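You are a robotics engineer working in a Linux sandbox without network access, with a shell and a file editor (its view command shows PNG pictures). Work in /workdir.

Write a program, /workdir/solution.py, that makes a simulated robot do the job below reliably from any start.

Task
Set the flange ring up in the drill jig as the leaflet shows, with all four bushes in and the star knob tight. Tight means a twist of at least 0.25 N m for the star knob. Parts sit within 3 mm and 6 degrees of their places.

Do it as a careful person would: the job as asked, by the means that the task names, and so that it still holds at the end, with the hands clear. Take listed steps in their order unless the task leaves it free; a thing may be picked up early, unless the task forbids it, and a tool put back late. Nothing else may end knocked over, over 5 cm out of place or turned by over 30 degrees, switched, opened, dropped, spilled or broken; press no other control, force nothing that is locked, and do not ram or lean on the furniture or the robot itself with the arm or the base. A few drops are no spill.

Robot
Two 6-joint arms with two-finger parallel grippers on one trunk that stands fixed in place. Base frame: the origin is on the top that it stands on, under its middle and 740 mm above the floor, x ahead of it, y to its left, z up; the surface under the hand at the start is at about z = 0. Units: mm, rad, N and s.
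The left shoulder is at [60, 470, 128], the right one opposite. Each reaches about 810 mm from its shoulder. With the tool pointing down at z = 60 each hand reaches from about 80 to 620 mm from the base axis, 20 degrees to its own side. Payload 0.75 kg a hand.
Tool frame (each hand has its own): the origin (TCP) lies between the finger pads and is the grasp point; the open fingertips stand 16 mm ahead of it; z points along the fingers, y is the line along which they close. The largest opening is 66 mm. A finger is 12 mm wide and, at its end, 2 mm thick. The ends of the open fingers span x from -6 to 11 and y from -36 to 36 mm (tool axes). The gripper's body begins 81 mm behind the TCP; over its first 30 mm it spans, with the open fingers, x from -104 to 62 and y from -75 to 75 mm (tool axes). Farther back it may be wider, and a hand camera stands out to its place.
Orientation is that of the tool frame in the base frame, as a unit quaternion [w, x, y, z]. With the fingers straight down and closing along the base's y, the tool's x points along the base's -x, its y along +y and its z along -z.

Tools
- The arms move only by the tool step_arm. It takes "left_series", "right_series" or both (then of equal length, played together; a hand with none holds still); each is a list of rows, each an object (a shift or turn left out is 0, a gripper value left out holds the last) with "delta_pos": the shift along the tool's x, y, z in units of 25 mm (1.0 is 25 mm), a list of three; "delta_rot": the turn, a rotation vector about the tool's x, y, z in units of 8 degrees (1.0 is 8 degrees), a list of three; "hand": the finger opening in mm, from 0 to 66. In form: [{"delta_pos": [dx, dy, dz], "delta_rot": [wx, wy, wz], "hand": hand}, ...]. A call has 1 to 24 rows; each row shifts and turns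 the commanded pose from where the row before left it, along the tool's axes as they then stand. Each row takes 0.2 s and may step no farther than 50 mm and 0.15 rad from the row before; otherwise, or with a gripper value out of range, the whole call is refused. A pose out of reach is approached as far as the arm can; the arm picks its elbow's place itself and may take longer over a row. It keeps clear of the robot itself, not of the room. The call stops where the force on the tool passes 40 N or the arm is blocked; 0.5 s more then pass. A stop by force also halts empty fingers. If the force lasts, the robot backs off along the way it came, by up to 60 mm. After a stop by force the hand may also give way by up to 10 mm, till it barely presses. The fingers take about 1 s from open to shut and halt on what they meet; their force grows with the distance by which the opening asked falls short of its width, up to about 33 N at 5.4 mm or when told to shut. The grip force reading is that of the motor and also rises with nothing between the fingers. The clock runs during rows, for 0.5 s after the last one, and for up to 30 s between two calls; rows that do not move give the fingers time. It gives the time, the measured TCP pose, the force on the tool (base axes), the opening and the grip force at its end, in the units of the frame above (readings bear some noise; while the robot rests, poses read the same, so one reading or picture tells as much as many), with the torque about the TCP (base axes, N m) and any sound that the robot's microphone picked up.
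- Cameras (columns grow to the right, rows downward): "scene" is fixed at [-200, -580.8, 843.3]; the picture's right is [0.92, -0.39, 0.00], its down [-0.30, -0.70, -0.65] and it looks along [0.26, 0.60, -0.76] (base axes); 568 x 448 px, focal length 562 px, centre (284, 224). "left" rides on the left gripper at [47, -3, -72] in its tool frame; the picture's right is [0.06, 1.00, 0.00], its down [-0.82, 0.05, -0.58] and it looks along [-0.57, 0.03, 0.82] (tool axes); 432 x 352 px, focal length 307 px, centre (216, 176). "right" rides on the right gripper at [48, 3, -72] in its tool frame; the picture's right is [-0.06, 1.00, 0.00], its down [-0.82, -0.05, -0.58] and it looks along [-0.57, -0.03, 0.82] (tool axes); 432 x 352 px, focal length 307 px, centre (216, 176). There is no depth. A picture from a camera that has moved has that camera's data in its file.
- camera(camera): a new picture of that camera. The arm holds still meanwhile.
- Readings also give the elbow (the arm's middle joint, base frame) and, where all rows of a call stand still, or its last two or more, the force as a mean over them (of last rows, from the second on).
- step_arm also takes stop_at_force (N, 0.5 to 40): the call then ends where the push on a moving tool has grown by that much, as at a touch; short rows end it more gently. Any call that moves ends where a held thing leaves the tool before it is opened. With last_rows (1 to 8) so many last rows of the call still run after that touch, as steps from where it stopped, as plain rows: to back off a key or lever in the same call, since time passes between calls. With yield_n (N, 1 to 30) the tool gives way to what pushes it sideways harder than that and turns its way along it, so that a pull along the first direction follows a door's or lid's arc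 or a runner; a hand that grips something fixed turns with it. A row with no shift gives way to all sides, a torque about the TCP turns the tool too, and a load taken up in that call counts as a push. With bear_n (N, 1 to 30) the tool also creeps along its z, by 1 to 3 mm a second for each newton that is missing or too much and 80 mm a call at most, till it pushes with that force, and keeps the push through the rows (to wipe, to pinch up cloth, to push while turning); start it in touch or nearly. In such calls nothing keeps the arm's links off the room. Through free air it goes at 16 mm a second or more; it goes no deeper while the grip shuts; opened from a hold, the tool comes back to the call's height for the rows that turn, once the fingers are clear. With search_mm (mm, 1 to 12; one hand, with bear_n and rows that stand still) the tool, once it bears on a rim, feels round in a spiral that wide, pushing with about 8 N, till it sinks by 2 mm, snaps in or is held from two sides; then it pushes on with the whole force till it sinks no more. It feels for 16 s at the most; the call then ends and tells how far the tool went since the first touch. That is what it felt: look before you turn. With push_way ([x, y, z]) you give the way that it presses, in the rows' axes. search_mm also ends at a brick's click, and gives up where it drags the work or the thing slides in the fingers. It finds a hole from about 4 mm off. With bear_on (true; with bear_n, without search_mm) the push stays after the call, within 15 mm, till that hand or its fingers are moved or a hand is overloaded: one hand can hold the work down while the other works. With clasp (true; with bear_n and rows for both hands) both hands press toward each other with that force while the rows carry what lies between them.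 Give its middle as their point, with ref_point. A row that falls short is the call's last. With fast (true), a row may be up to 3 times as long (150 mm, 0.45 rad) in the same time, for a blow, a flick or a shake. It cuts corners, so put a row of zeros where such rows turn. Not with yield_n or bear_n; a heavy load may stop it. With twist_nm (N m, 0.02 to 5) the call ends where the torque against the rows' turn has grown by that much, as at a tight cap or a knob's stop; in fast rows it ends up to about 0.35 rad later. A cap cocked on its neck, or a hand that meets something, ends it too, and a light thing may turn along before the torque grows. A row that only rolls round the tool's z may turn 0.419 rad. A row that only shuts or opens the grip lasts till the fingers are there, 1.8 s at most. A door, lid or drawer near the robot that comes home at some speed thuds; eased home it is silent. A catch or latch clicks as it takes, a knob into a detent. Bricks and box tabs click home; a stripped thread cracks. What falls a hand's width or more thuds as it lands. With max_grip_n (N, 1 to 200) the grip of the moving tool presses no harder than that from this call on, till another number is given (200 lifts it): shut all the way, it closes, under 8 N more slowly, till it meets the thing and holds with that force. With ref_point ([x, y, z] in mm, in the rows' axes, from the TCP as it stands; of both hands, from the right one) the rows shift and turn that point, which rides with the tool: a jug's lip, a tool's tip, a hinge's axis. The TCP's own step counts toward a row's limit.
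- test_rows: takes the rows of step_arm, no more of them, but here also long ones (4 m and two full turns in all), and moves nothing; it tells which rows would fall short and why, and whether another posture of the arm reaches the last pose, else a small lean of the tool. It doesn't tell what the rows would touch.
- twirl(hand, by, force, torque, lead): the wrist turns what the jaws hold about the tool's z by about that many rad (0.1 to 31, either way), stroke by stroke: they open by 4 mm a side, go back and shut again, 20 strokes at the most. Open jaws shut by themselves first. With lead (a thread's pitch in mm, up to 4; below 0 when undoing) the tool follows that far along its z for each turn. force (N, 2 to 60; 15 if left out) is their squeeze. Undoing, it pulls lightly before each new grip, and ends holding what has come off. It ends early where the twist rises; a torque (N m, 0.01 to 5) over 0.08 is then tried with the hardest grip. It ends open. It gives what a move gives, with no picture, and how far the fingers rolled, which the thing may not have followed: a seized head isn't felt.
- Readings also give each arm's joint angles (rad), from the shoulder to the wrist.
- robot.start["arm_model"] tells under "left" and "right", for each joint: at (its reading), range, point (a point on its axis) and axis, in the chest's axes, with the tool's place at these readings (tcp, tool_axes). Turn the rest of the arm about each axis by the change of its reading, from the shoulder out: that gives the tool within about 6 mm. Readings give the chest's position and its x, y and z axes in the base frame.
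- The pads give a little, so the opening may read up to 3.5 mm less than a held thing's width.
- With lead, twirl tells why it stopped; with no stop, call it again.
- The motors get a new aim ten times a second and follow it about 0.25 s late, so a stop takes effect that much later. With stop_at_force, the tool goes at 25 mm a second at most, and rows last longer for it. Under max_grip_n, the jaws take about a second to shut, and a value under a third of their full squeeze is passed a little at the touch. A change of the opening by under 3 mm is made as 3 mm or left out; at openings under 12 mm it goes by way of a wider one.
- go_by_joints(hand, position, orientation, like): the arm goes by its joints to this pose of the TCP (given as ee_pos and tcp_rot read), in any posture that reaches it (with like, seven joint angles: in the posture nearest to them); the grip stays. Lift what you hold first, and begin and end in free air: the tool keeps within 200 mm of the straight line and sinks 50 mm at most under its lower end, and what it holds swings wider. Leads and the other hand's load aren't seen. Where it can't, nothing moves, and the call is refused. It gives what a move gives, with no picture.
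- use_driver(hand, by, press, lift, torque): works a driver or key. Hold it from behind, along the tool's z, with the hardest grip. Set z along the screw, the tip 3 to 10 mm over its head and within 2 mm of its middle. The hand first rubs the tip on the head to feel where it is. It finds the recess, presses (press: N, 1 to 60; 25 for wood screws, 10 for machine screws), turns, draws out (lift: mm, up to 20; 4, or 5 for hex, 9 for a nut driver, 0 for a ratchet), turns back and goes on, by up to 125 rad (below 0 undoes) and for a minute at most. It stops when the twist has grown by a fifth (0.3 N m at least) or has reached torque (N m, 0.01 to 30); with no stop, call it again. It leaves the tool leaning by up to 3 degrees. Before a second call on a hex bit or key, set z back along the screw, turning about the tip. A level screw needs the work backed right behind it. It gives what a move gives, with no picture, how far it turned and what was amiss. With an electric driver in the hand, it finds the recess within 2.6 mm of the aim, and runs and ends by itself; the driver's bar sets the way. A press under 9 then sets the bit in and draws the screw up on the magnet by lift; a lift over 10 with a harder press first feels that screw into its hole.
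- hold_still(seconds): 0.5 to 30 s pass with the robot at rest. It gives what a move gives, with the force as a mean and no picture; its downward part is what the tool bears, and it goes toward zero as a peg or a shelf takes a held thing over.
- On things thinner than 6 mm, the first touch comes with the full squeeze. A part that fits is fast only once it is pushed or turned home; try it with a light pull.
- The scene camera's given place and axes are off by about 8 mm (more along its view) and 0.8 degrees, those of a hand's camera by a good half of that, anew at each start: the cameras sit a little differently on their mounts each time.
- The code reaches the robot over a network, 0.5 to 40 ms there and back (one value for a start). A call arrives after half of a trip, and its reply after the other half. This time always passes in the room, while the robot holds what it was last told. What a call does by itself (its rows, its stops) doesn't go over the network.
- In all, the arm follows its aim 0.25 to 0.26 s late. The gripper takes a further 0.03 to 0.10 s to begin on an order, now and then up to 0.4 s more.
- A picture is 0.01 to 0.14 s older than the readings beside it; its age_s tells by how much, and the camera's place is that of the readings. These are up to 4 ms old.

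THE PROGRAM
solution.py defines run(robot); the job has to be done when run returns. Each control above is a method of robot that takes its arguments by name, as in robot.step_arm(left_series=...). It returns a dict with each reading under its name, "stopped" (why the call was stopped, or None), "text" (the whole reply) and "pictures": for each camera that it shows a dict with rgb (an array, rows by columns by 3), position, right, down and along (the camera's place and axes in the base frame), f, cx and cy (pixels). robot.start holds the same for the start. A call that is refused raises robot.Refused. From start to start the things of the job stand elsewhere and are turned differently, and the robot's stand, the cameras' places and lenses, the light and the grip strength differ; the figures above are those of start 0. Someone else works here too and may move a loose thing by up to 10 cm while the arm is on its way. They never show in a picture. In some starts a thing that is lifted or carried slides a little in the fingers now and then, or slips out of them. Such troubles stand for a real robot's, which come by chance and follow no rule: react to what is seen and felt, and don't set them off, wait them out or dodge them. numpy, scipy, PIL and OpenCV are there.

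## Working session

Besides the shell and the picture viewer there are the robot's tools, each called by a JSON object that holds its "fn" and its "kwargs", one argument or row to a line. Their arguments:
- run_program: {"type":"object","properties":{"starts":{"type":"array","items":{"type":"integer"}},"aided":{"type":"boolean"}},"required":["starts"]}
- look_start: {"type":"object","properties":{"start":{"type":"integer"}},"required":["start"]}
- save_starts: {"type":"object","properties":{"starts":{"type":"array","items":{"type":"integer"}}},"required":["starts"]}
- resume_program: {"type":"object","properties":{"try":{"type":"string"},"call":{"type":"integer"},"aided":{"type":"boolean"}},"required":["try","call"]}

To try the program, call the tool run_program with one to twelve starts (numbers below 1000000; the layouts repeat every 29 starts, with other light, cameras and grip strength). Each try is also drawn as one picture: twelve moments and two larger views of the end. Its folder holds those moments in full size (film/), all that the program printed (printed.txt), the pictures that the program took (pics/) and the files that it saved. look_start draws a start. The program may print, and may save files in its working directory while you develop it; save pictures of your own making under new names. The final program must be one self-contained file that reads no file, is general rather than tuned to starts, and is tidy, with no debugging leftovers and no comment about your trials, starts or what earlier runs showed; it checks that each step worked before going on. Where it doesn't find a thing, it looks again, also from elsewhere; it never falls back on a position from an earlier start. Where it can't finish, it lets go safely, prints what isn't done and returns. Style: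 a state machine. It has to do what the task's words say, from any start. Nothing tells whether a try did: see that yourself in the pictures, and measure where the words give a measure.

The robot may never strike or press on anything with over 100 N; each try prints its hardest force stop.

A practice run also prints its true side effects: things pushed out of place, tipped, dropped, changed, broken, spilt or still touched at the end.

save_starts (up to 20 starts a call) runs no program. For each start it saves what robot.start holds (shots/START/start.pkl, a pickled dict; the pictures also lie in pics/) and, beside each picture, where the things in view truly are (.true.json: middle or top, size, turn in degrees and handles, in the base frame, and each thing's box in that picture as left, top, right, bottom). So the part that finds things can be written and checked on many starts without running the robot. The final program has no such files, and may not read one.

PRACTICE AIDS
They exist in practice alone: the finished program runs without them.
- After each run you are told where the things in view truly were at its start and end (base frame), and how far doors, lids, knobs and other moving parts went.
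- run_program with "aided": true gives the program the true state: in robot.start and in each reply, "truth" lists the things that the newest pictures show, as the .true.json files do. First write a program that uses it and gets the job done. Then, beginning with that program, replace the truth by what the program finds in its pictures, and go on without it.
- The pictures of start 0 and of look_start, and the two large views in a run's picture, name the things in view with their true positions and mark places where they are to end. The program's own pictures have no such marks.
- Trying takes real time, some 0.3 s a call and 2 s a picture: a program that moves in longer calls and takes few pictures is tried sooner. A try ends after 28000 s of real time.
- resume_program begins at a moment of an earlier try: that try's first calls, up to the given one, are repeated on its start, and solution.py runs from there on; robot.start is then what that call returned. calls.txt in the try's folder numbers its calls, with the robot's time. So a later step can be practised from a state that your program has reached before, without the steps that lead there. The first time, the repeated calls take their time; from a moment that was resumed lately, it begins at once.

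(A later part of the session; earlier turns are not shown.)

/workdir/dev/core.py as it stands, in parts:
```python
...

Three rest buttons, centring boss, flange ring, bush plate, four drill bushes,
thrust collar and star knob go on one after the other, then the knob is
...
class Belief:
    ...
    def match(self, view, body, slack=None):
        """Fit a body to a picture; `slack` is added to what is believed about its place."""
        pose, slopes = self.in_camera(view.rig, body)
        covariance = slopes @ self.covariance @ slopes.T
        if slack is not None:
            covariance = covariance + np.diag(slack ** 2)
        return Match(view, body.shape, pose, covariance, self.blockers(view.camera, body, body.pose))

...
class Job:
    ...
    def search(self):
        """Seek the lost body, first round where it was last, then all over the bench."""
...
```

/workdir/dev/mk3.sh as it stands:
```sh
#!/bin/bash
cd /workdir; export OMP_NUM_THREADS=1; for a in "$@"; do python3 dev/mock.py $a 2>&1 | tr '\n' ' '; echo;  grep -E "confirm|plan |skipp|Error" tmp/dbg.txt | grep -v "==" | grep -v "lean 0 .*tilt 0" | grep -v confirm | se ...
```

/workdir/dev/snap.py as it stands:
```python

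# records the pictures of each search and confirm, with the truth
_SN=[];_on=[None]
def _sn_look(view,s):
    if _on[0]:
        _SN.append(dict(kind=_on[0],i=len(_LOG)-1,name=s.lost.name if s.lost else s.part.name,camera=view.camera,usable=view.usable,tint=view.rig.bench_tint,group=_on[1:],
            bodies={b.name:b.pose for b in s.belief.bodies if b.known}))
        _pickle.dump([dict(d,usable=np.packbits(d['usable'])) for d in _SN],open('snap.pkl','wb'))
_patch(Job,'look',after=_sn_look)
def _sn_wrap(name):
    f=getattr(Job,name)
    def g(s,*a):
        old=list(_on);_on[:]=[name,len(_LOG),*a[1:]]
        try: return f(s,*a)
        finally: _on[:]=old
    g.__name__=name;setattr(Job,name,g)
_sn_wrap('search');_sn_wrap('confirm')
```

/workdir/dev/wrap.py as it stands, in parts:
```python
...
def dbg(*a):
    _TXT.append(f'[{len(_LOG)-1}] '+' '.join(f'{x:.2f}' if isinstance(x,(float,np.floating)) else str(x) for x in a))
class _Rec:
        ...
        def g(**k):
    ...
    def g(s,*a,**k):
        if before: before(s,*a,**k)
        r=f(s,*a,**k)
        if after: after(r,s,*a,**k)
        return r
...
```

```bash
cd /workdir; cat > dev/sum.py <<'E'
# compact account: sum.py run...
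import sys,re,itertools
for run in sys.argv[1:]:
    E=[]
    for l in open(run+'/dbg.txt'):
        if not re.search('RETRY|TEXT|REFUSED|DROP|NOTE|Error',l): continue
        m=re.match(r'\[(\d+)\] (.*)',l)
        if not m: E.append(('',l.strip()[:60]));continue
        t=re.sub(r'\s+',' ',m[2]).replace('NOTE ','').replace('. ',' ').replace('.]',']').replace('[ ','[')
        for a,b in(('rest button ','B'),('drill bush ','D'),('flange ',''),('bush plate','plate'),('centring ',''),('thrust ',''),('star ',''),('RETRY ','R '),('confirm ','c'),('TEXT step_arm ',''),('plan ',''),('approach lean','lean'),('hand out of reach, approached as far as the arm can','OOR')): t=t.replace(a,b)
        if t.startswith('cTrue'): t=re.sub(r'\[.*?\] \d+ ','',t,1)
        if t.startswith('cFalse'): t='cFalse'
        E.append((m[1],t.strip()[:90]))
    print('##',run.split('start')[1],'; '.join((lambda g:f'{g[0][0]} {k}'+(f' x{len(g)}' if len(g)>1 else ''))(list(g)) for k,g in itertools.groupby(E,key=lambda e:e[1]))[:1500])
E
python3 dev/sum.py runs/018_start{0,13,2,4,5,6,2013,2015}
```

```text
## 0 221 coax 5.00; 223 coaxed 0.13; 251 coax 3.70; 253 coaxed 2.96
## 13 58 coax 3.40; 59 None right OOR: row 5 (row 5: the arm would meet the robot's body; short by 6.0 mm and 0.0; 59 R B1 recover; 174 stopped in row 20 (right hand): the held thing left the tool; the commanded pose is now th; 174 R ring recover; 186 R ring search; 217 cTrue ring [169 -116 8] 10; 238 coax 4.10; 240 coaxed -0.30; 250 R ring search; 262 cTrue ring [127 -19 36] 12; 395 coax 3.30; 397 coaxed 1.18
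## 2 116 coax 5.20; 119 coaxed -2.95; 254 coax 6.00; 257 coaxed -0.42; 326 R collar search; 340 cTrue collar [186 -145 1] 2
## 4 125 R boss plan
## 5 118 coax 4.80; 120 coaxed 1.26; 207 R D1 search; 259 coax 3.00; 261 coaxed 1.61
## 6 81 coax 4.70; 83 coaxed 1.54; 84 coax 5.30; 86 coaxed 0.72; 155 stopped in row 8 (right hand): the held thing left the tool; the commanded pose is now the; 155 R ring recover; 168 R ring search; 183 cTrue ring [28 -294 -1] 0
## 2013 52 DROP B1 [241 -282 132]; 54 R B1 recover; 65 R B1 search; 80 cTrue B1 [252 -318 27] 3; 102 coax 4.00; 104 coaxed 1.92; 154 DROP B3 [201 -47 132]; 156 R B3 recover; 168 R B3 search; 182 cTrue B3 [289 -43 9] 90; 194 R B3 choose; 298 DROP plate [146 67 137]; 300 R plate recover; 310 R plate search; 324 cTrue plate [129 109 9] 8; 352 R D1 search; 406 skipped D1; 406 R D2 search; 461 skipped D2; 461 R D3 search; 516 skipped D3; 516 R D4 search; 571 skipped D4; 586 DROP collar [149 -55 122]; 588 R collar recover; 598 R collar search; 611 cTrue collar [165 -26 57] 3
## 2015 54 DROP B1 [108 -65 132]; 56 R B1 recover; 67 R B1 search; 83 cTrue B1 [115 -69 26] 4; 102 coax 4.20; 104 coaxed -1.14; 156 DROP B3 [327 -216 52]; 158 R B3 recover; 170 R B3 search; 184 cTrue B3 [326 -217 16] 3; 252 stopped in row 8 (right hand): the held thing left the tool; the commanded pose is now the; 252 R ring recover; 265 R ring search; 280 cTrue ring [29 -320 0] 1; 292 stopped in row 4 (right hand): the held thing left the tool; the commanded pose is now the; 292 R ring recover; 306 R ring search; 321 cTrue ring [26 -322 1] 1; 333 stopped in row 1 (right hand): the held thing left the tool; the commanded pose is now the; 333 R ring recover; 346 R ring search; 361 cTrue ring [26 -321 1] 1; 373 stopped in row 3 (right hand): the held thing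 left the tool; the commanded pose is now the; 373 R ring recover; 386 R ring search; 401 cTrue ring [29 -318 0] 0; 412 stopped in row 8 (right hand): the held thing left the tool; the commanded pose is now the; 412 R ring recover; 426 R ring search; 441 cTrue ring [23 -319 1] 1; 453 stopped in row 1 (right hand): the held thing left the tool; the commanded pose is now the; 453 R ring recover; 466 R ring search; 482 cTrue ring [30 -326 1] 1; 496 stopped in row 3 (right hand): the held thing left the tool; the commanded pose is now the; 496 R ring recover/workdir/dev/sum.py:11: DeprecationWarning: 'count' is passed as positional argument
  if t.startswith('cTrue'): t=re.sub(r'\[.*?\] \d+ ','',t,1)
```

```bash
cd /workdir; ls; ls dev src; wc -l src/*.py; cat dev/wrap.py; cat dev/p_drop.py; cat dev/mk.sh
```

```text
dev
pics
runs
shots
solution.py
src
start0
tmp
dev:
c1.py
core.py
ed.py
g1.py
g2.py
g3.py
g4.py
g5.py
g6.py
geo.py
h1.py
j1.py
j2.py
j3.py
j4.py
k1.py
k2.py
k3.py
k4.py
k5.py
mk.sh
mk3.sh
mock.py
mont.py
p_drop.py
p_geo.py
p_knob.py
p_lean.py
p_stats.py
pics.py
probe_base.py
replay.py
resnap.py
s1.py
s2.py
seg.sh
snap.py
sum.py
sum.sh
t1.py
t2.py
t3.py
t4.py
t5.py
tr.py
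wrap.py

src:
1_geometry.py
2_vision.py
3_belief.py
4_arm.py
5_job.py
  377 src/1_geometry.py
  289 src/2_vision.py
  305 src/3_belief.py
  294 src/4_arm.py
  530 src/5_job.py
 1795 total

# ======================= development wrapper (not part of the final program)
import pickle as _pickle, traceback as _tb, time as _time
np.set_printoptions(precision=2,suppress=True,linewidth=220)
_LOG=[];_TXT=[]
def dbg(*a):
    _TXT.append(f'[{len(_LOG)-1}] '+' '.join(f'{x:.2f}' if isinstance(x,(float,np.floating)) else str(x) for x in a))
class _Rec:
    def __init__(s,r): s._r=r;s.start=r.start;s.Refused=r.Refused;_LOG.append(('start',{},r.start))
    def __getattr__(s,n):
        f=getattr(s._r,n)
        def g(**k):
            try: r=f(**k)
            except s.Refused as e:
                _LOG.append((n,k,'REFUSED '+str(e)));dbg('REFUSED',n,e);raise
            _LOG.append((n,k,r))
            if n not in('camera','test_rows'):
                extra=[l for l in r['text'].split('\n') if not l.startswith(('left_','right_','time_s','chest','left joints','right joints'))]
                if r.get('stopped') and 'torque grew' not in r['stopped'] or n not in('step_arm','go_by_joints') or not r.get('stopped') and len(' '.join(extra))>70: dbg('   TEXT',n,r.get('stopped'),' '.join(extra)[:400])
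            return r
        return g
_run=run
def run(robot):
    t0=_time.time()
    try: globals().get('probe',_run)(_Rec(robot))
    except BaseException: dbg(_tb.format_exc());print(_tb.format_exc()[-150:])
    finally:
        print('calls',len(_LOG),'pics',sum(e[0]=='camera' for e in _LOG),'real',round(_time.time()-t0))
        _pickle.dump(_LOG,open('log.pkl','wb'));open('dbg.txt','w').write('\n'.join(_TXT)+'\n')
def _patch(cls,name,after=None,before=None):
    f=getattr(cls,name)
    def g(s,*a,**k):
        if before: before(s,*a,**k)
        r=f(s,*a,**k)
        if after: after(r,s,*a,**k)
        return r
    g.__name__=name;setattr(cls,name,g)
_STATES='survey search approach pick carry align insert release tighten verify recover seek_fallen withdraw give_up put_down inspect plan'.split()
for _n in _STATES:
    if hasattr(Job,_n): _patch(Job,_n,before=lambda s,*a,n=_n,**k:dbg('==',n,'|',s.part.name,s.arm and s.arm.side,'t',s.arm and s.arm.reply['time_s'],'tries',s.tries[s.part]))
_patch(Job,'retry',before=lambda s,st:dbg('RETRY',s.part.name,st.__name__))
def _fl(r,s,grips,*a,**k):
    g=grips[-1];dbg('  mv',g[:3,3].round(0),'miss',(s.grip-g)[:3,3].round(1),(to_twist(s.grip@inverse(g))[3:]/DEG).round(1),'F',s.reply[s.side+'_wrist_force'],'gap',s.gap)
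_patch(Arm,'follow',after=_fl)
_patch(Arm,'set_fingers',after=lambda r,s,o,**k:dbg('  fingers',o,s.gap,s.reply[s.side+'_gripper_force']))
def _mt(m,s,view,body,slack=None):
    tw=to_twist(inverse(m.guess)@m.pose)
    if m.share>.1: dbg('    m' if slack is None else '    M',body.name,m.convincing,'s',m.support,'q',m.quality,'sh',m.share,'c',m.colours[0],tw[:3].round(1),(tw[3:]/DEG).round(1))
_patch(Belief,'match',after=_mt)
_patch(Belief,'detect',after=lambda r,s,v,b:r and dbg('found',b.name,b.pose[:2,3].round(0),round(yaw_of(b.pose)/DEG)))
def _pl(r,s):
    if s.hold is not None and s.part.known: dbg('  plan',s.arm.side,r.__name__,'lean',round(np.arctan2(s.hold[2,0],-s.hold[2,2])/DEG),'roll',round(s.arm.roll_for(s.part.pose@s.hold)/DEG),round(s.arm.roll_for(s.step.goal@level_pose(yaw=s.turn)@s.hold)/DEG),'tilt',round(tilt_of(s.part.pose)/DEG),'' if s.step.carrier else 'NOTE detour','anyhow'*(s.step.grasp.play>4))
_patch(Job,'plan',after=_pl)
_patch(Arm,'can_reach',after=lambda r,s,g,*a:r or dbg('  unreachable',g[-1][:3,3].round(0),_LOG[-1][2]['text'][20:130]))
_patch(Arm,'coax',before=lambda s,g:dbg('NOTE coax',round(s.grip[2,3]-g[2,3],1)),after=lambda r,s,g:dbg('NOTE coaxed',r))
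_patch(Arm,'roll',after=lambda r,s,a,**k:dbg('  roll',a,s.twist))
_patch(Job,'confirm',after=lambda r,s,b,p:dbg('NOTE confirm',r,b.name,p[:3,3].round(0),round(tilt_of(p)/DEG),*((b.pose[:3,3].round(0),round(tilt_of(b.pose)/DEG)) if r else ())))
import os as _os
_n=int(_os.getcwd().split('start')[-1]) if 'start' in _os.getcwd() else int(_os.environ.get('START',0))
if _n>=1000 and _n%2:
    _rng=np.random.default_rng(_n);_when={};_cnt=[None]
    def _arm_drop(s):
        if s.part not in _when:
            _when[s.part]=_rng.choice([0,1,2],p=[.15,.6,.25]) if _rng.random()<(.45 if s.part.shape.radius<10 else .3)*(1+(_n>=2000)) else None
            _cnt[:]=[_when[s.part],s]
    _patch(Job,'pick',before=_arm_drop)
    _follow=Arm.follow
    def _f(s,grips,*a,**k):
        if _cnt[0] is not None and _cnt[1].holding:
            _cnt[0]-=1
            if _cnt[0]<0:
                _cnt[0]=None;n=int(_rng.uniform(.15,1)*len(grips))+1;aims,_=s.aims_for(grips[:n]);
                if n>2: s.play(aims[:-2])
                s.play(aims[-2:],min(s.gap+14,66));s.play([s.aim]*3);dbg('DROP',_cnt[1].part.name,s.grip[:3,3].round(0))
                s.slide_to(raised(s.grip,max(0,min(30,100-s.grip[2,3]))));s.set_fingers(0);raise Stopped('dropped')
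        return _follow(s,grips,*a,**k)
    Arm.follow=_f
    _give=Job.give_up
    def give_up(s):
        if s.part.shape.radius<20 and not s.holding:
            dbg('NOTE skipped',s.part.name);print('skipped',s.part.name)
            s.steps=[t for t in s.steps if t.part is not s.part];return s.choose
        return _give(s)
    Job.give_up=give_up
#!/bin/bash
# builds dev/core.py (final form) and solution.py (with logging when $1 is given)
cd /workdir; cat src/[0-9]_*.py > dev/core.py
if [ -n "$1" ]; then cat dev/core.py dev/wrap.py dev/snap.py > solution.py; [ -f "$1" ] && cat "$1" >> solution.py; fi; true
```

```bash
cd /workdir; cat src/5_job.py
```

```text
# ---------------------------------------------------------------- the job

@dataclass
class Grasp:
    """How a part is held."""
    width: float              # between the shut fingers
    pinch: float              # height in the part at which the fingers press
    depth: float              # how far the fingertips go past that
    weight: float = 0.0
    offset: float = 0.0       # of the fingertips from the part's axis
    let_go: float = 0.0       # height over the seat at which the fingers run out of room
    spins: tuple = (0,)       # turns of the hand about its own axis, in degrees
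    play: float = 4.0         # by how much the shut fingers may fall short of the width

    @property
    def opening(self):
        return self.width + 12

    @property
    def loosened(self):
        return self.width + (6 if self.offset else 8)

    def pose(self, turn, lean, spin=0.0):
        """The grip frame in the part's frame; a hand that leans reaches less deep."""
        return (level_pose(z=self.pinch, yaw=turn) @ make_pose((0, self.offset, 0), rot_y(lean))
                @ POINTING_DOWN @ level_pose(z=self.depth - 2.9 * abs(np.sin(2 * lean)), yaw=spin))


@dataclass
class Step:
    """One part and where it goes."""
    part: Body
    grasp: Grasp
    carrier: Body             # None for the bench
    seat: np.ndarray          # in the carrier's frame
    entry: float = 0.0        # height over the seat at which the part meets its guide
    done: bool = False

    @property
    def goal(self):
        return self.carrier.pose @ self.seat if self.carrier else self.seat

    @property
    def let_go(self):
        return self.grasp.let_go if self.carrier else 0.0

    @property
    def keyed(self):
        return self.carrier is not None and self.part.shape.period > np.pi


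LOOKOUTS = [(170, 170, 200, -95), (330, 250, 220, -175), (-30, 250, 220, 0), (250, 330, 230, -120),
            (60, 120, 220, 40), (300, 150, 220, 160), (170, 60, 220, -90), (260, 300, 230, 80)]
JIG_VIEWS = [(40, 70, 150, -125), (-30, 80, 140, -50)]
PARKING = (270, 400, 200, -20)
TURNS = np.arange(0, 360, 10) * DEG
LEANS = np.arange(-170, 181, 10) * DEG
THREAD_PITCH, THREAD_LENGTH = 1.5, 8.0
KNOB_TORQUE = 0.48            # as read in N m, with the wrist's own friction
MOST_TRIES, MOST_STROKES = 12, 30


def slack_for(body, across, up, tilt_deg, yaw_deg):
    return spread(across, up, tilt_deg, yaw_deg if body.shape.period else 0)


class Job:
    """The state machine: each state is a method that returns the next one."""

    def __init__(self, robot):
        self.robot = robot
        self.jig, plate = Body("jig base", jig_shape()), Body("bush plate", plate_shape())
        boss, ring = Body("centring boss", boss_shape()), Body("flange ring", flange_shape())
        collar, knob = Body("thrust collar", collar_shape()), Body("star knob", knob_shape())
        buttons = [Body(f"rest button {number}", button_shape()) for number in (1, 2, 3)]
        bushes = [Body(f"drill bush {number}", bush_shape()) for number in (1, 2, 3, 4)]
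        self.stands = {Body("bush stand", stand_shape(4)): bushes, Body("button stand", stand_shape(3)): buttons}
        self.loose = [self.jig, plate, ring, knob, collar, *self.stands, boss]
        self.steps = [
            *(Step(button, Grasp(16, 6, 3.5), self.jig, level_pose(x, y, JIG_TOP), 10)
              for button, (x, y) in zip(buttons, BUTTON_HOLES)),
            Step(boss, Grasp(24, 39, 8, weight=2), self.jig, level_pose(z=JIG_TOP), 78),
            Step(ring, Grasp(22, 11, 4, weight=6, offset=40, let_go=8, spins=(0, 180)), self.jig, level_pose(z=28), 14),
            Step(plate, Grasp(35, 20, 5, weight=3), self.jig, level_pose(z=44), 22),
            *(Step(bush, Grasp(18, 7, 4), plate, level_pose(x, y, PLATE_TOP), 11)
              for bush, (x, y) in zip(bushes, BUSH_HOLES)),
            Step(collar, Grasp(36, 6.5, 3.5), self.jig, level_pose(z=72), 22),
            Step(knob, Grasp(46.5, 19, 6), self.jig, level_pose(z=84 + THREAD_LENGTH), 2),
        ]
        rigs = [HandRig(side, robot.start) for side in ("left", "right")]
        self.belief = Belief(rigs, [*self.loose, *buttons, *bushes])
        for stand, pegs in self.stands.items():
            for peg, x in zip(pegs, stand_slots(len(pegs))):
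                self.belief.place(peg, stand, level_pose(x, 0, STAND_TOP), spread(0.6, 0.1, 0.3, 0))
        self.arms = [Arm(robot, rig, self.belief) for rig in rigs]
        self.arm = None
        self.step = self.steps[0]
        self.tries = Counter()
        self.hold = None              # the planned grip frame, in the part's frame
        self.turn = 0.0               # of the part about its axis, from the seat's own heading
        self.lost, self.last_seen = None, {}
        self.strokes, self.tight = 0, False

    def run(self):
        endings = {self.give_up: self.put_down, self.put_down: self.withdraw, self.withdraw: self.report}
        state = self.survey
        while state:
            try:
                state = state()
            except (Stopped, self.robot.Refused):
                state = endings.get(state) or self.retry(self.recover)

    # ------------------------------------------------------------ helpers

    @property
    def part(self):
        return self.step.part

    @property
    def holding(self):
        return self.part.parent is self.arm.rig and 3 < self.arm.gap < self.step.grasp.width + 3

    def retry(self, state):
        self.tries[self.part] += 1
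        return state if self.tries[self.part] <= MOST_TRIES else self.give_up

    def lose(self, body):
        """Forget where a body is and go to seek it."""
        if body.known:
            self.last_seen[body] = body.pose[:3, 3]
        self.lost = body
        body.parent = body.local = None
        return self.retry(self.search)

    def mirrored(self, x, y, z, yaw_deg):
        """A pose given for the left hand, for the hand in use."""
        sign = np.sign(self.arm.rig.shoulder[1])
        return hand_pose(x, sign * y, z, sign * yaw_deg * DEG)

    def use(self, arm):
        if self.arm not in (None, arm):
            self.arm.travel(self.mirrored(*PARKING), TRAVEL_HEIGHT + 10)
        self.arm = arm

    def look(self):
        """Take a picture and correct the arm's errors by what it shows of the jig."""
        view = self.arm.look()
        for body in [self.jig] + [step.part for step in self.steps if step.done]:
            if body.known:
                self.belief.track(view, body, spread(3, 0, 0, 2) if body is self.jig else None)
        return view

    def arm_near(self, point):
        return self.arms[int(point[1] < 0)]

    def views_of(self, point, height, count):
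        """Pictures of a place from so many sides, taken by an arm that reaches it well."""
        x, y, z = point
        if abs(y) > 80:
            self.use(self.arm_near(point))
        spots = [(level, yaw) for level in (height, height + 35) for yaw in TURNS]
        poses = [hand_pose(x, y, level, yaw) @ level_pose(0.45 * (level - z)) for level, yaw in spots]
        levels, yaws = np.transpose(spots)
        costs = [self.arm.awkwardness(pose, OPEN, self.obstacles()) for pose in poses] + (levels - height) / 8
        while count and costs.min() < UNFIT:
            best = costs.argmin()
            costs[best] = UNFIT
            if self.arm.can_reach([poses[best]], OPEN):
                costs[abs(wrap(yaws - yaws[best])) < 65 * DEG] = UNFIT
                count -= 1
                self.arm.travel(poses[best], TRAVEL_HEIGHT, OPEN)
                yield self.look()

    def search_views(self):
        if self.lost in self.last_seen:
            yield from self.views_of(self.last_seen[self.lost] * (1, 1, 0), 170, 4)
        for arm, lookout in itertools.product(sorted(self.arms, key=lambda arm: arm is not self.arm), LOOKOUTS):
            self.use(arm)
            arm.travel(self.mirrored(*lookout), TRAVEL_HEIGHT, OPEN)
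            yield self.look()

    def confirm(self, body, pose):
        """Look at a supposed place of a body from close by and from several sides; tell whether it is there."""
        body.local = None
        views = list(self.views_of(pose[:3, 3], pose[2, 3] + 60 + body.shape.radius, 3))
        return bool(views) and self.belief.settle(views, body, pose)

    def look_at_held(self):
        slack = slack_for(self.part, 2.5, 2.5, 6, 5)
        self.belief.loosen(self.part, slack / 12)
        return self.belief.track(self.look(), self.part, slack)

    def obstacles(self, but=None):
        return [(body.shape, body.pose) for body in self.belief.others(but)]

    def grip_for(self, height):
        """The hand's pose with the held part at this height over its seat."""
        return raised(self.step.goal, height) @ level_pose(yaw=self.turn) @ inverse(self.part.local)

    def seat_costs(self, arm, holds):
        """Awkwardness of each hold at the seat. A finger inside the ring may brush the stud."""
        step, obstacles = self.step, self.obstacles(but=self.part)
        goal = raised(step.goal, step.let_go)
        return np.array([arm.awkwardness(goal @ level_pose(*hold[:2, 3] * step.let_go / 27) @ hold,
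                                         step.grasp.loosened, obstacles) for hold in holds])

    def ways_to_hold(self):
        """Arms and holds that suit both the part's place and its seat, the handiest first."""
        step, grasp, pose, obstacles = self.step, self.step.grasp, self.part.pose, self.obstacles()
        turns = TURNS + np.arctan2(pose[2, 1], pose[2, 0])
        leans = [lean for lean in LEANS if all(abs(abs(lean) - tilt_of(end)) < 1 for end in (pose, step.goal))]
        ways = []
        for arm, lean, spin in itertools.product(self.arms, leans, grasp.spins):
            holds = [grasp.pose(turn, lean, spin * DEG) for turn in turns]
            costs = np.array([arm.awkwardness(pose @ hold, grasp.opening, obstacles) for hold in holds])
            if costs.min() < UNFIT:
                at_seat = self.seat_costs(arm, holds)
                costs = costs + (at_seat if step.keyed else at_seat.min()) + (arm is not self.arm)
                ways += [way for way in zip(costs, [arm] * len(holds), holds) if way[0] < UNFIT]
        return [way[1:] for way in sorted(ways, key=lambda way: way[0])]

    def choose_turn(self):
        """Settle how the part is to be turned on its seat; tell whether there is a way."""
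        step = self.step
        turns = np.zeros(1) if step.keyed else TURNS - yaw_of(self.hold)
        holds = [level_pose(yaw=turn) @ self.hold for turn in turns]
        costs = self.seat_costs(self.arm, holds)
        for index in np.argsort(costs)[:6]:
            if costs[index] < UNFIT and self.arm.can_reach([step.goal @ holds[index]], step.grasp.loosened):
                self.turn = turns[index]
                return True
        return False

    def steps_to_free_spot(self, grasp, tilt):
        """Steps that lay the part, so tilted, where it can be taken well."""
        part, obstacles = self.part, self.obstacles(but=self.part)
        next_hold = next(step.grasp for step in self.steps if step.part is part).pose(0, max(tilt - 50 * DEG, 0))
        arm = self.arm if self.holding else self.arm_near(part.pose[:3, 3])
        places = np.mgrid[90:271:36, 100:321:44, 5:6].reshape(3, -1).T * (1, np.sign(arm.rig.shoulder[1]), 1)
        rooms = np.minimum(self.belief.room_at(places, part), [room_clearance(place[None]) for place in places])
        spots = [[level_pose(x, y, part.shape.depth(tilt), yaw) @ make_pose(rotation=rot_y(-tilt))
                  for x, y, _ in places[rooms >= min(1.5 * part.shape.radius + 25, rooms.max())]] for yaw in TURNS[::3]]

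        def cost(spot):
            return arm.awkwardness(spot @ next_hold, OPEN, obstacles)

        return [Step(part, grasp, None, spot) for spot in sorted((min(row, key=cost) for row in spots), key=cost)[:6]]

    def ways_on(self):
        """The open step; then detours that turn the part; at last ones that only get it out of a corner."""
        step, shape, tilt = self.step, self.part.shape, tilt_of(self.part.pose)
        yield step
        yield from self.steps_to_free_spot(step.grasp, np.pi / 2 if tilt > 1 else 0)
        length = shape.height + shape.depth(0)
        size = min(np.hypot(length, 2 * shape.radius), OPEN - 12)
        anyhow = Grasp(size, shape.height - length / 2, 6, step.grasp.weight, spins=range(0, 180, 30), play=size - 5)
        yield from self.steps_to_free_spot(anyhow, tilt)[::2]

    def way_in(self):
        """The hand's poses on its way to the part: aside for a free view, just clear of the part, and round it."""
        grasp, grip = self.step.grasp, self.part.pose @ self.hold
        clear = self.part.shape.height - grasp.pinch + grasp.depth + 8
        return [raised(grip @ level_pose(aside, 0, -back), (8 + aside) * np.hypot(*grip[:2, 2]))
                for back, aside in ((clear + 40, 20), (clear, 0))] + [grip]

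    def knob_stroke(self):
        """The hand's pose on the knob from which it can turn farthest, and by how much."""
        arm, obstacles = self.arm, self.obstacles(but=self.part)
        x, y, z = self.part.pose[:3, 3]
        rolls = np.arange(140, -141, -10) * DEG
        grips = [level_pose(x, y, z) @ self.step.grasp.pose(arm.outward(x, y) + roll, 0) @ level_pose(FINGERTIPS[0, 3])
                 for roll in rolls]
        runs = itertools.groupby(grips, key=lambda grip: arm.awkwardness(grip, OPEN, obstacles) < UNFIT
                                 and room_clearance(transform(grip, hand_points(OPEN))) > 12)
        longest = max((list(run) for free, run in runs if free), key=len, default=grips[10:19])
        return longest[0], (len(longest) - 1) * 10 * DEG

    # ------------------------------------------------------------ states

    def survey(self):
        """Find the things, and let each arm learn its errors from views of the jig."""
        for arm in self.arms:
            fingers = Body("fingers", fingers_shape(arm.gap))
            fingers.parent, fingers.local = arm.rig, np.eye(4)
            self.belief.track(View(self.robot.start["pictures"][arm.side], arm.rig, arm.gap), fingers)
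        inner, outer = sorted(self.arms, key=lambda arm: abs(arm.grip[1, 3]))
        self.use(outer)
        for arm in (inner, outer):
            self.use(arm)
            calibrated = False
            for lookout in LOOKOUTS[:3]:
                arm.travel(self.mirrored(*lookout), TRAVEL_HEIGHT)
                view = self.look()
                for body in self.loose:
                    if not body.known:
                        self.belief.detect(view, body)
                if self.jig.known and not calibrated:
                    calibrated = True
                    for offset in JIG_VIEWS:
                        arm.travel(level_pose(*self.jig.pose[:2, 3]) @ self.mirrored(*offset), TRAVEL_HEIGHT)
                        self.look()
        return self.choose

    def choose(self):
        """Take up the first step of the leaflet that is still open."""
        self.step = next((step for step in self.steps if not step.done), self.steps[-1])
        for body in (self.jig, self.part.parent, self.part):
            if body is not None and not body.known:
                return self.lose(body)
        if not self.step.done:
            return self.plan
        return self.inspect if self.tight else self.tighten

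    def search(self):
        """Seek the lost body, first round where it was last, then all over the bench."""
        body, doubted = self.lost, []
        for view in self.search_views():
            if body in self.loose and self.belief.detect(view, body):
                if body is not self.part or self.confirm(body, body.pose):
                    return self.choose
            elif body is self.part:
                for pose in self.belief.sightings(view, body)[:2]:
                    if all(np.linalg.norm(pose[:2, 3] - place) > 12 for place in doubted):
                        if self.confirm(body, pose):
                            return self.choose
                        doubted.append(pose[:2, 3])
        return self.give_up

    def plan(self):
        """Choose arm and hold. If none suits both ends, the part is first laid down elsewhere."""
        for self.step in self.ways_on():
            opening = self.step.grasp.opening
            for arm, self.hold in self.ways_to_hold()[:30]:
                if arm.awkwardness(self.way_in()[0], OPEN, self.obstacles()) < UNFIT:
                    self.use(arm)
                    if arm.can_reach(self.way_in(), opening) and self.choose_turn():
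                        return self.approach if self.step.carrier else self.retry(self.approach)
        return self.lose(self.part)

    def approach(self):
        """Bring the open fingers over the part, looking at it twice on the way."""
        arm, part = self.arm, self.part
        base = part.parent if part.parent in self.stands else part
        slack = slack_for(base, 12, 0, 0, 8) if tilt_of(base.pose) < 0.1 else slack_for(base, 2, 2, 2, 2)
        arm.travel(self.way_in()[0], TRAVEL_HEIGHT, OPEN)
        self.belief.loosen(base, slack / 5)
        for last in (False, True):
            view = self.look()
            if not self.belief.track(view, base, slack):
                return self.lose(base)
            if base is not part and not self.belief.track(view, part):
                return self.lose(part if self.tries[part] else base)
            if not last:
                arm.slide_to(self.way_in()[1], opening=self.step.grasp.opening)
        return self.pick

    def pick(self):
        arm, part, grasp = self.arm, self.part, self.step.grasp
        grip = part.pose @ self.hold
        if abs((inverse(grip) @ arm.grip)[1, 3]) > 4:
            return self.retry(self.plan)
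        gripped = arm.lower(grip, 8) < 3.5
        if gripped:
            arm.trim(grip, 1.0)
            arm.set_fingers(0)
            gripped = -grasp.play < arm.gap - grasp.width < 2.5
        if not gripped:
            arm.shunned.append(grip)
            arm.set_fingers(grasp.opening)
            return self.retry(self.choose)
        self.belief.place(part, arm.rig, inverse(arm.grip) @ part.pose, slack_for(part, 1, 0.7, 1.5, 2))
        arm.load = grasp.weight * (FINGERTIPS @ part.local)[:, 3]
        arm.slide_to(raised(arm.grip, 40), 10)
        return self.carry

    def carry(self):
        arm, step = self.arm, self.step
        self.look_at_held()
        if not self.holding:
            return self.retry(self.recover)
        self.choose_turn()
        over_stud = STUD_TOP - step.goal[2, 3]
        height = step.entry + 20 if step.seat[:2, 3].any() else over_stud + 18
        upright = POINTING_DOWN @ self.part.local
        hanging = self.part.shape.depth(tilt_of(upright)) - upright[2, 3]
        arm.travel(self.grip_for(height), max(self.grip_for(over_stud)[2, 3], STUD_TOP + hanging) + 25, step=30)
        return self.align

    def align(self):
        """Steer the part, as it is seen in the fingers, to just over its guide."""
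        for above in (12, 4):
            self.look_at_held()
            self.arm.slide_to(self.grip_for(self.step.entry + above), 8)
        self.look_at_held()
        self.arm.trim(self.grip_for(self.step.entry + 4), 0.6)
        return self.insert if self.holding else self.retry(self.recover)

    def insert(self):
        """Lower the part into its guide and on to its seat; back out if it doesn't go."""
        arm, step = self.arm, self.step
        end = step.let_go - 1
        for number, height in enumerate([*np.arange(step.entry - 7, end + 2, -max(step.entry / 3, 8)), end]):
            grip = make_pose(self.grip_for(height)[:3, 3], arm.grip[:3, :3])
            if arm.lower(grip, 8 if number else 3) > 3 and step.carrier and arm.coax(grip) > 5:
                arm.shunned.append(grip)
                arm.slide_to(raised(arm.grip, step.entry + 12 - height), 8)
                return self.retry(self.carry if self.tries[self.part] % 2 else self.align)
        return self.release

    def release(self):
        arm = self.arm
        self.last_seen[self.part] = arm.grip[:3, 3]
        arm.unload()
        arm.set_fingers(self.step.grasp.loosened)
        arm.slide_to(raised(arm.grip, 45), 12)
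        return self.verify

    def verify(self):
        """See that the part sits on its seat, from other sides too if one picture leaves a doubt."""
        step, part = self.step, self.part
        deviations = slack_for(part, 0.5, 0.4, 0.4, 0.5 if step.keyed else 15) * (1 if step.carrier else 4)
        self.belief.place(part, step.carrier, step.seat @ level_pose(yaw=self.turn), deviations)
        supports, shares = [], []
        for view in itertools.chain([self.look()], self.views_of(step.goal[:3, 3], TRAVEL_HEIGHT, 2)):
            match = self.belief.match(view, part)
            supports, shares = [*supports, match.support], [*shares, match.share]
            if match.convincing and np.average(supports, weights=shares) > (0.6 if len(shares) > 1 else 0.78):
                self.belief.absorb(part, match)
                step.done = True
                return self.choose
        part.local = None
        return self.lose(part)

    def tighten(self):
        """Turn the knob by one stroke: briskly while it runs free, by feel once it bears."""
        self.use(self.arm_near(self.jig.pose[:3, 3]))
        arm, knob = self.arm, self.part
        self.strokes += 1
        if self.strokes > MOST_STROKES:
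            return self.give_up
        grip, sweep = self.knob_stroke()
        if np.linalg.norm((arm.grip - grip)[:3, 3]) > 9 or not arm.aim_is_sure:
            arm.travel(raised(grip, 25), TRAVEL_HEIGHT, OPEN)
            self.look()
            grip, sweep = self.knob_stroke()
        arm.travel(grip, 0)
        self.look()
        arm.trim(self.knob_stroke()[0], 1.0)
        arm.set_fingers(self.step.grasp.width - 9)
        if abs(arm.gap - self.step.grasp.width) > 4:
            arm.set_fingers(OPEN)
            self.step.done = False
            return self.lose(knob)
        arm.play([arm.pressing_aim((0, 0, -3))])
        first, turned = arm.rig.joints[5], 0.0
        while turned < sweep - 0.1 and not self.tight:
            arm.roll(0.1)
            self.tight = arm.twist >= KNOB_TORQUE
            if arm.twist < 0.17:
                with suppress(Stopped):
                    arm.roll(sweep - turned - 0.1, twist_nm=0.15)
            turned = max(arm.rig.joints[5] - first, turned + 0.05)
        arm.unload()
        arm.set_fingers(self.step.grasp.opening)
        knob.local = knob.local @ level_pose(z=-THREAD_PITCH * turned / (2 * np.pi), yaw=-turned)
        self.belief.loosen(knob, spread(0.1, 0.3, 0.1, 6))
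        return self.choose

    def inspect(self):
        """See from two sides that the knob is down on the collar and no bush has left its hole."""
        self.belief.loosen(self.part, spread(0, 1, 0, 0))
        votes = Counter()
        for view in self.views_of(self.step.goal[:3, 3], TRAVEL_HEIGHT + 30, 3):
            for step in self.steps:
                match = self.belief.match(view, step.part)
                votes[step.part] += 2 if match.convincing else -int(match.share > 0.7)
        for step in self.steps:
            if votes[step.part] < -1:
                self.step, step.done = step, False
                return self.lose(step.part)
        self.tight = self.part.local[2, 3] < self.step.seat[2, 3] - THREAD_LENGTH + 3
        return self.withdraw if self.tight else self.retry(self.tighten)

    def recover(self):
        """Go on after a move that was stopped, or after the part has left the fingers."""
        arm = self.arm
        if self.holding:
            arm.shunned.append(arm.grip)
            return self.carry
        if self.part.parent is not arm.rig:
            arm.shunned.append(arm.grip)
            return self.choose
        self.last_seen[self.part] = arm.grip[:3, 3]
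        self.part.parent = self.part.local = None
        arm.unload()
        arm.set_fingers(self.step.grasp.loosened)
        arm.travel(raised(arm.grip, max(TRAVEL_HEIGHT - arm.grip[2, 3], 0)), TRAVEL_HEIGHT)
        return self.verify

    def give_up(self):
        """Bring what is still held over a free spot."""
        if not self.holding:
            return self.withdraw
        self.step = self.steps_to_free_spot(self.step.grasp, tilt_of(self.step.seat))[0]
        self.choose_turn()
        self.arm.travel(self.grip_for(10), TRAVEL_HEIGHT + 20, step=30)
        return self.put_down

    def put_down(self):
        """Lower the held part till it rests on something, and let go."""
        arm = self.arm
        for _ in range(25):
            if arm.lower(raised(arm.grip, -6), 4) > 3:
                break
        arm.unload()
        arm.set_fingers(self.step.grasp.opening)
        return self.withdraw

    def withdraw(self):
        self.use(None)
        return self.report

    def report(self):
        missing = [step.part.name + " in its place" for step in self.steps if not step.done]
        missing += [] if self.tight else ["star knob tight"]
        print("Not done: " + ", ".join(missing) if missing else "The flange ring is set up and the star knob is tight.")


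def run(robot):
    Job(robot).run()
```

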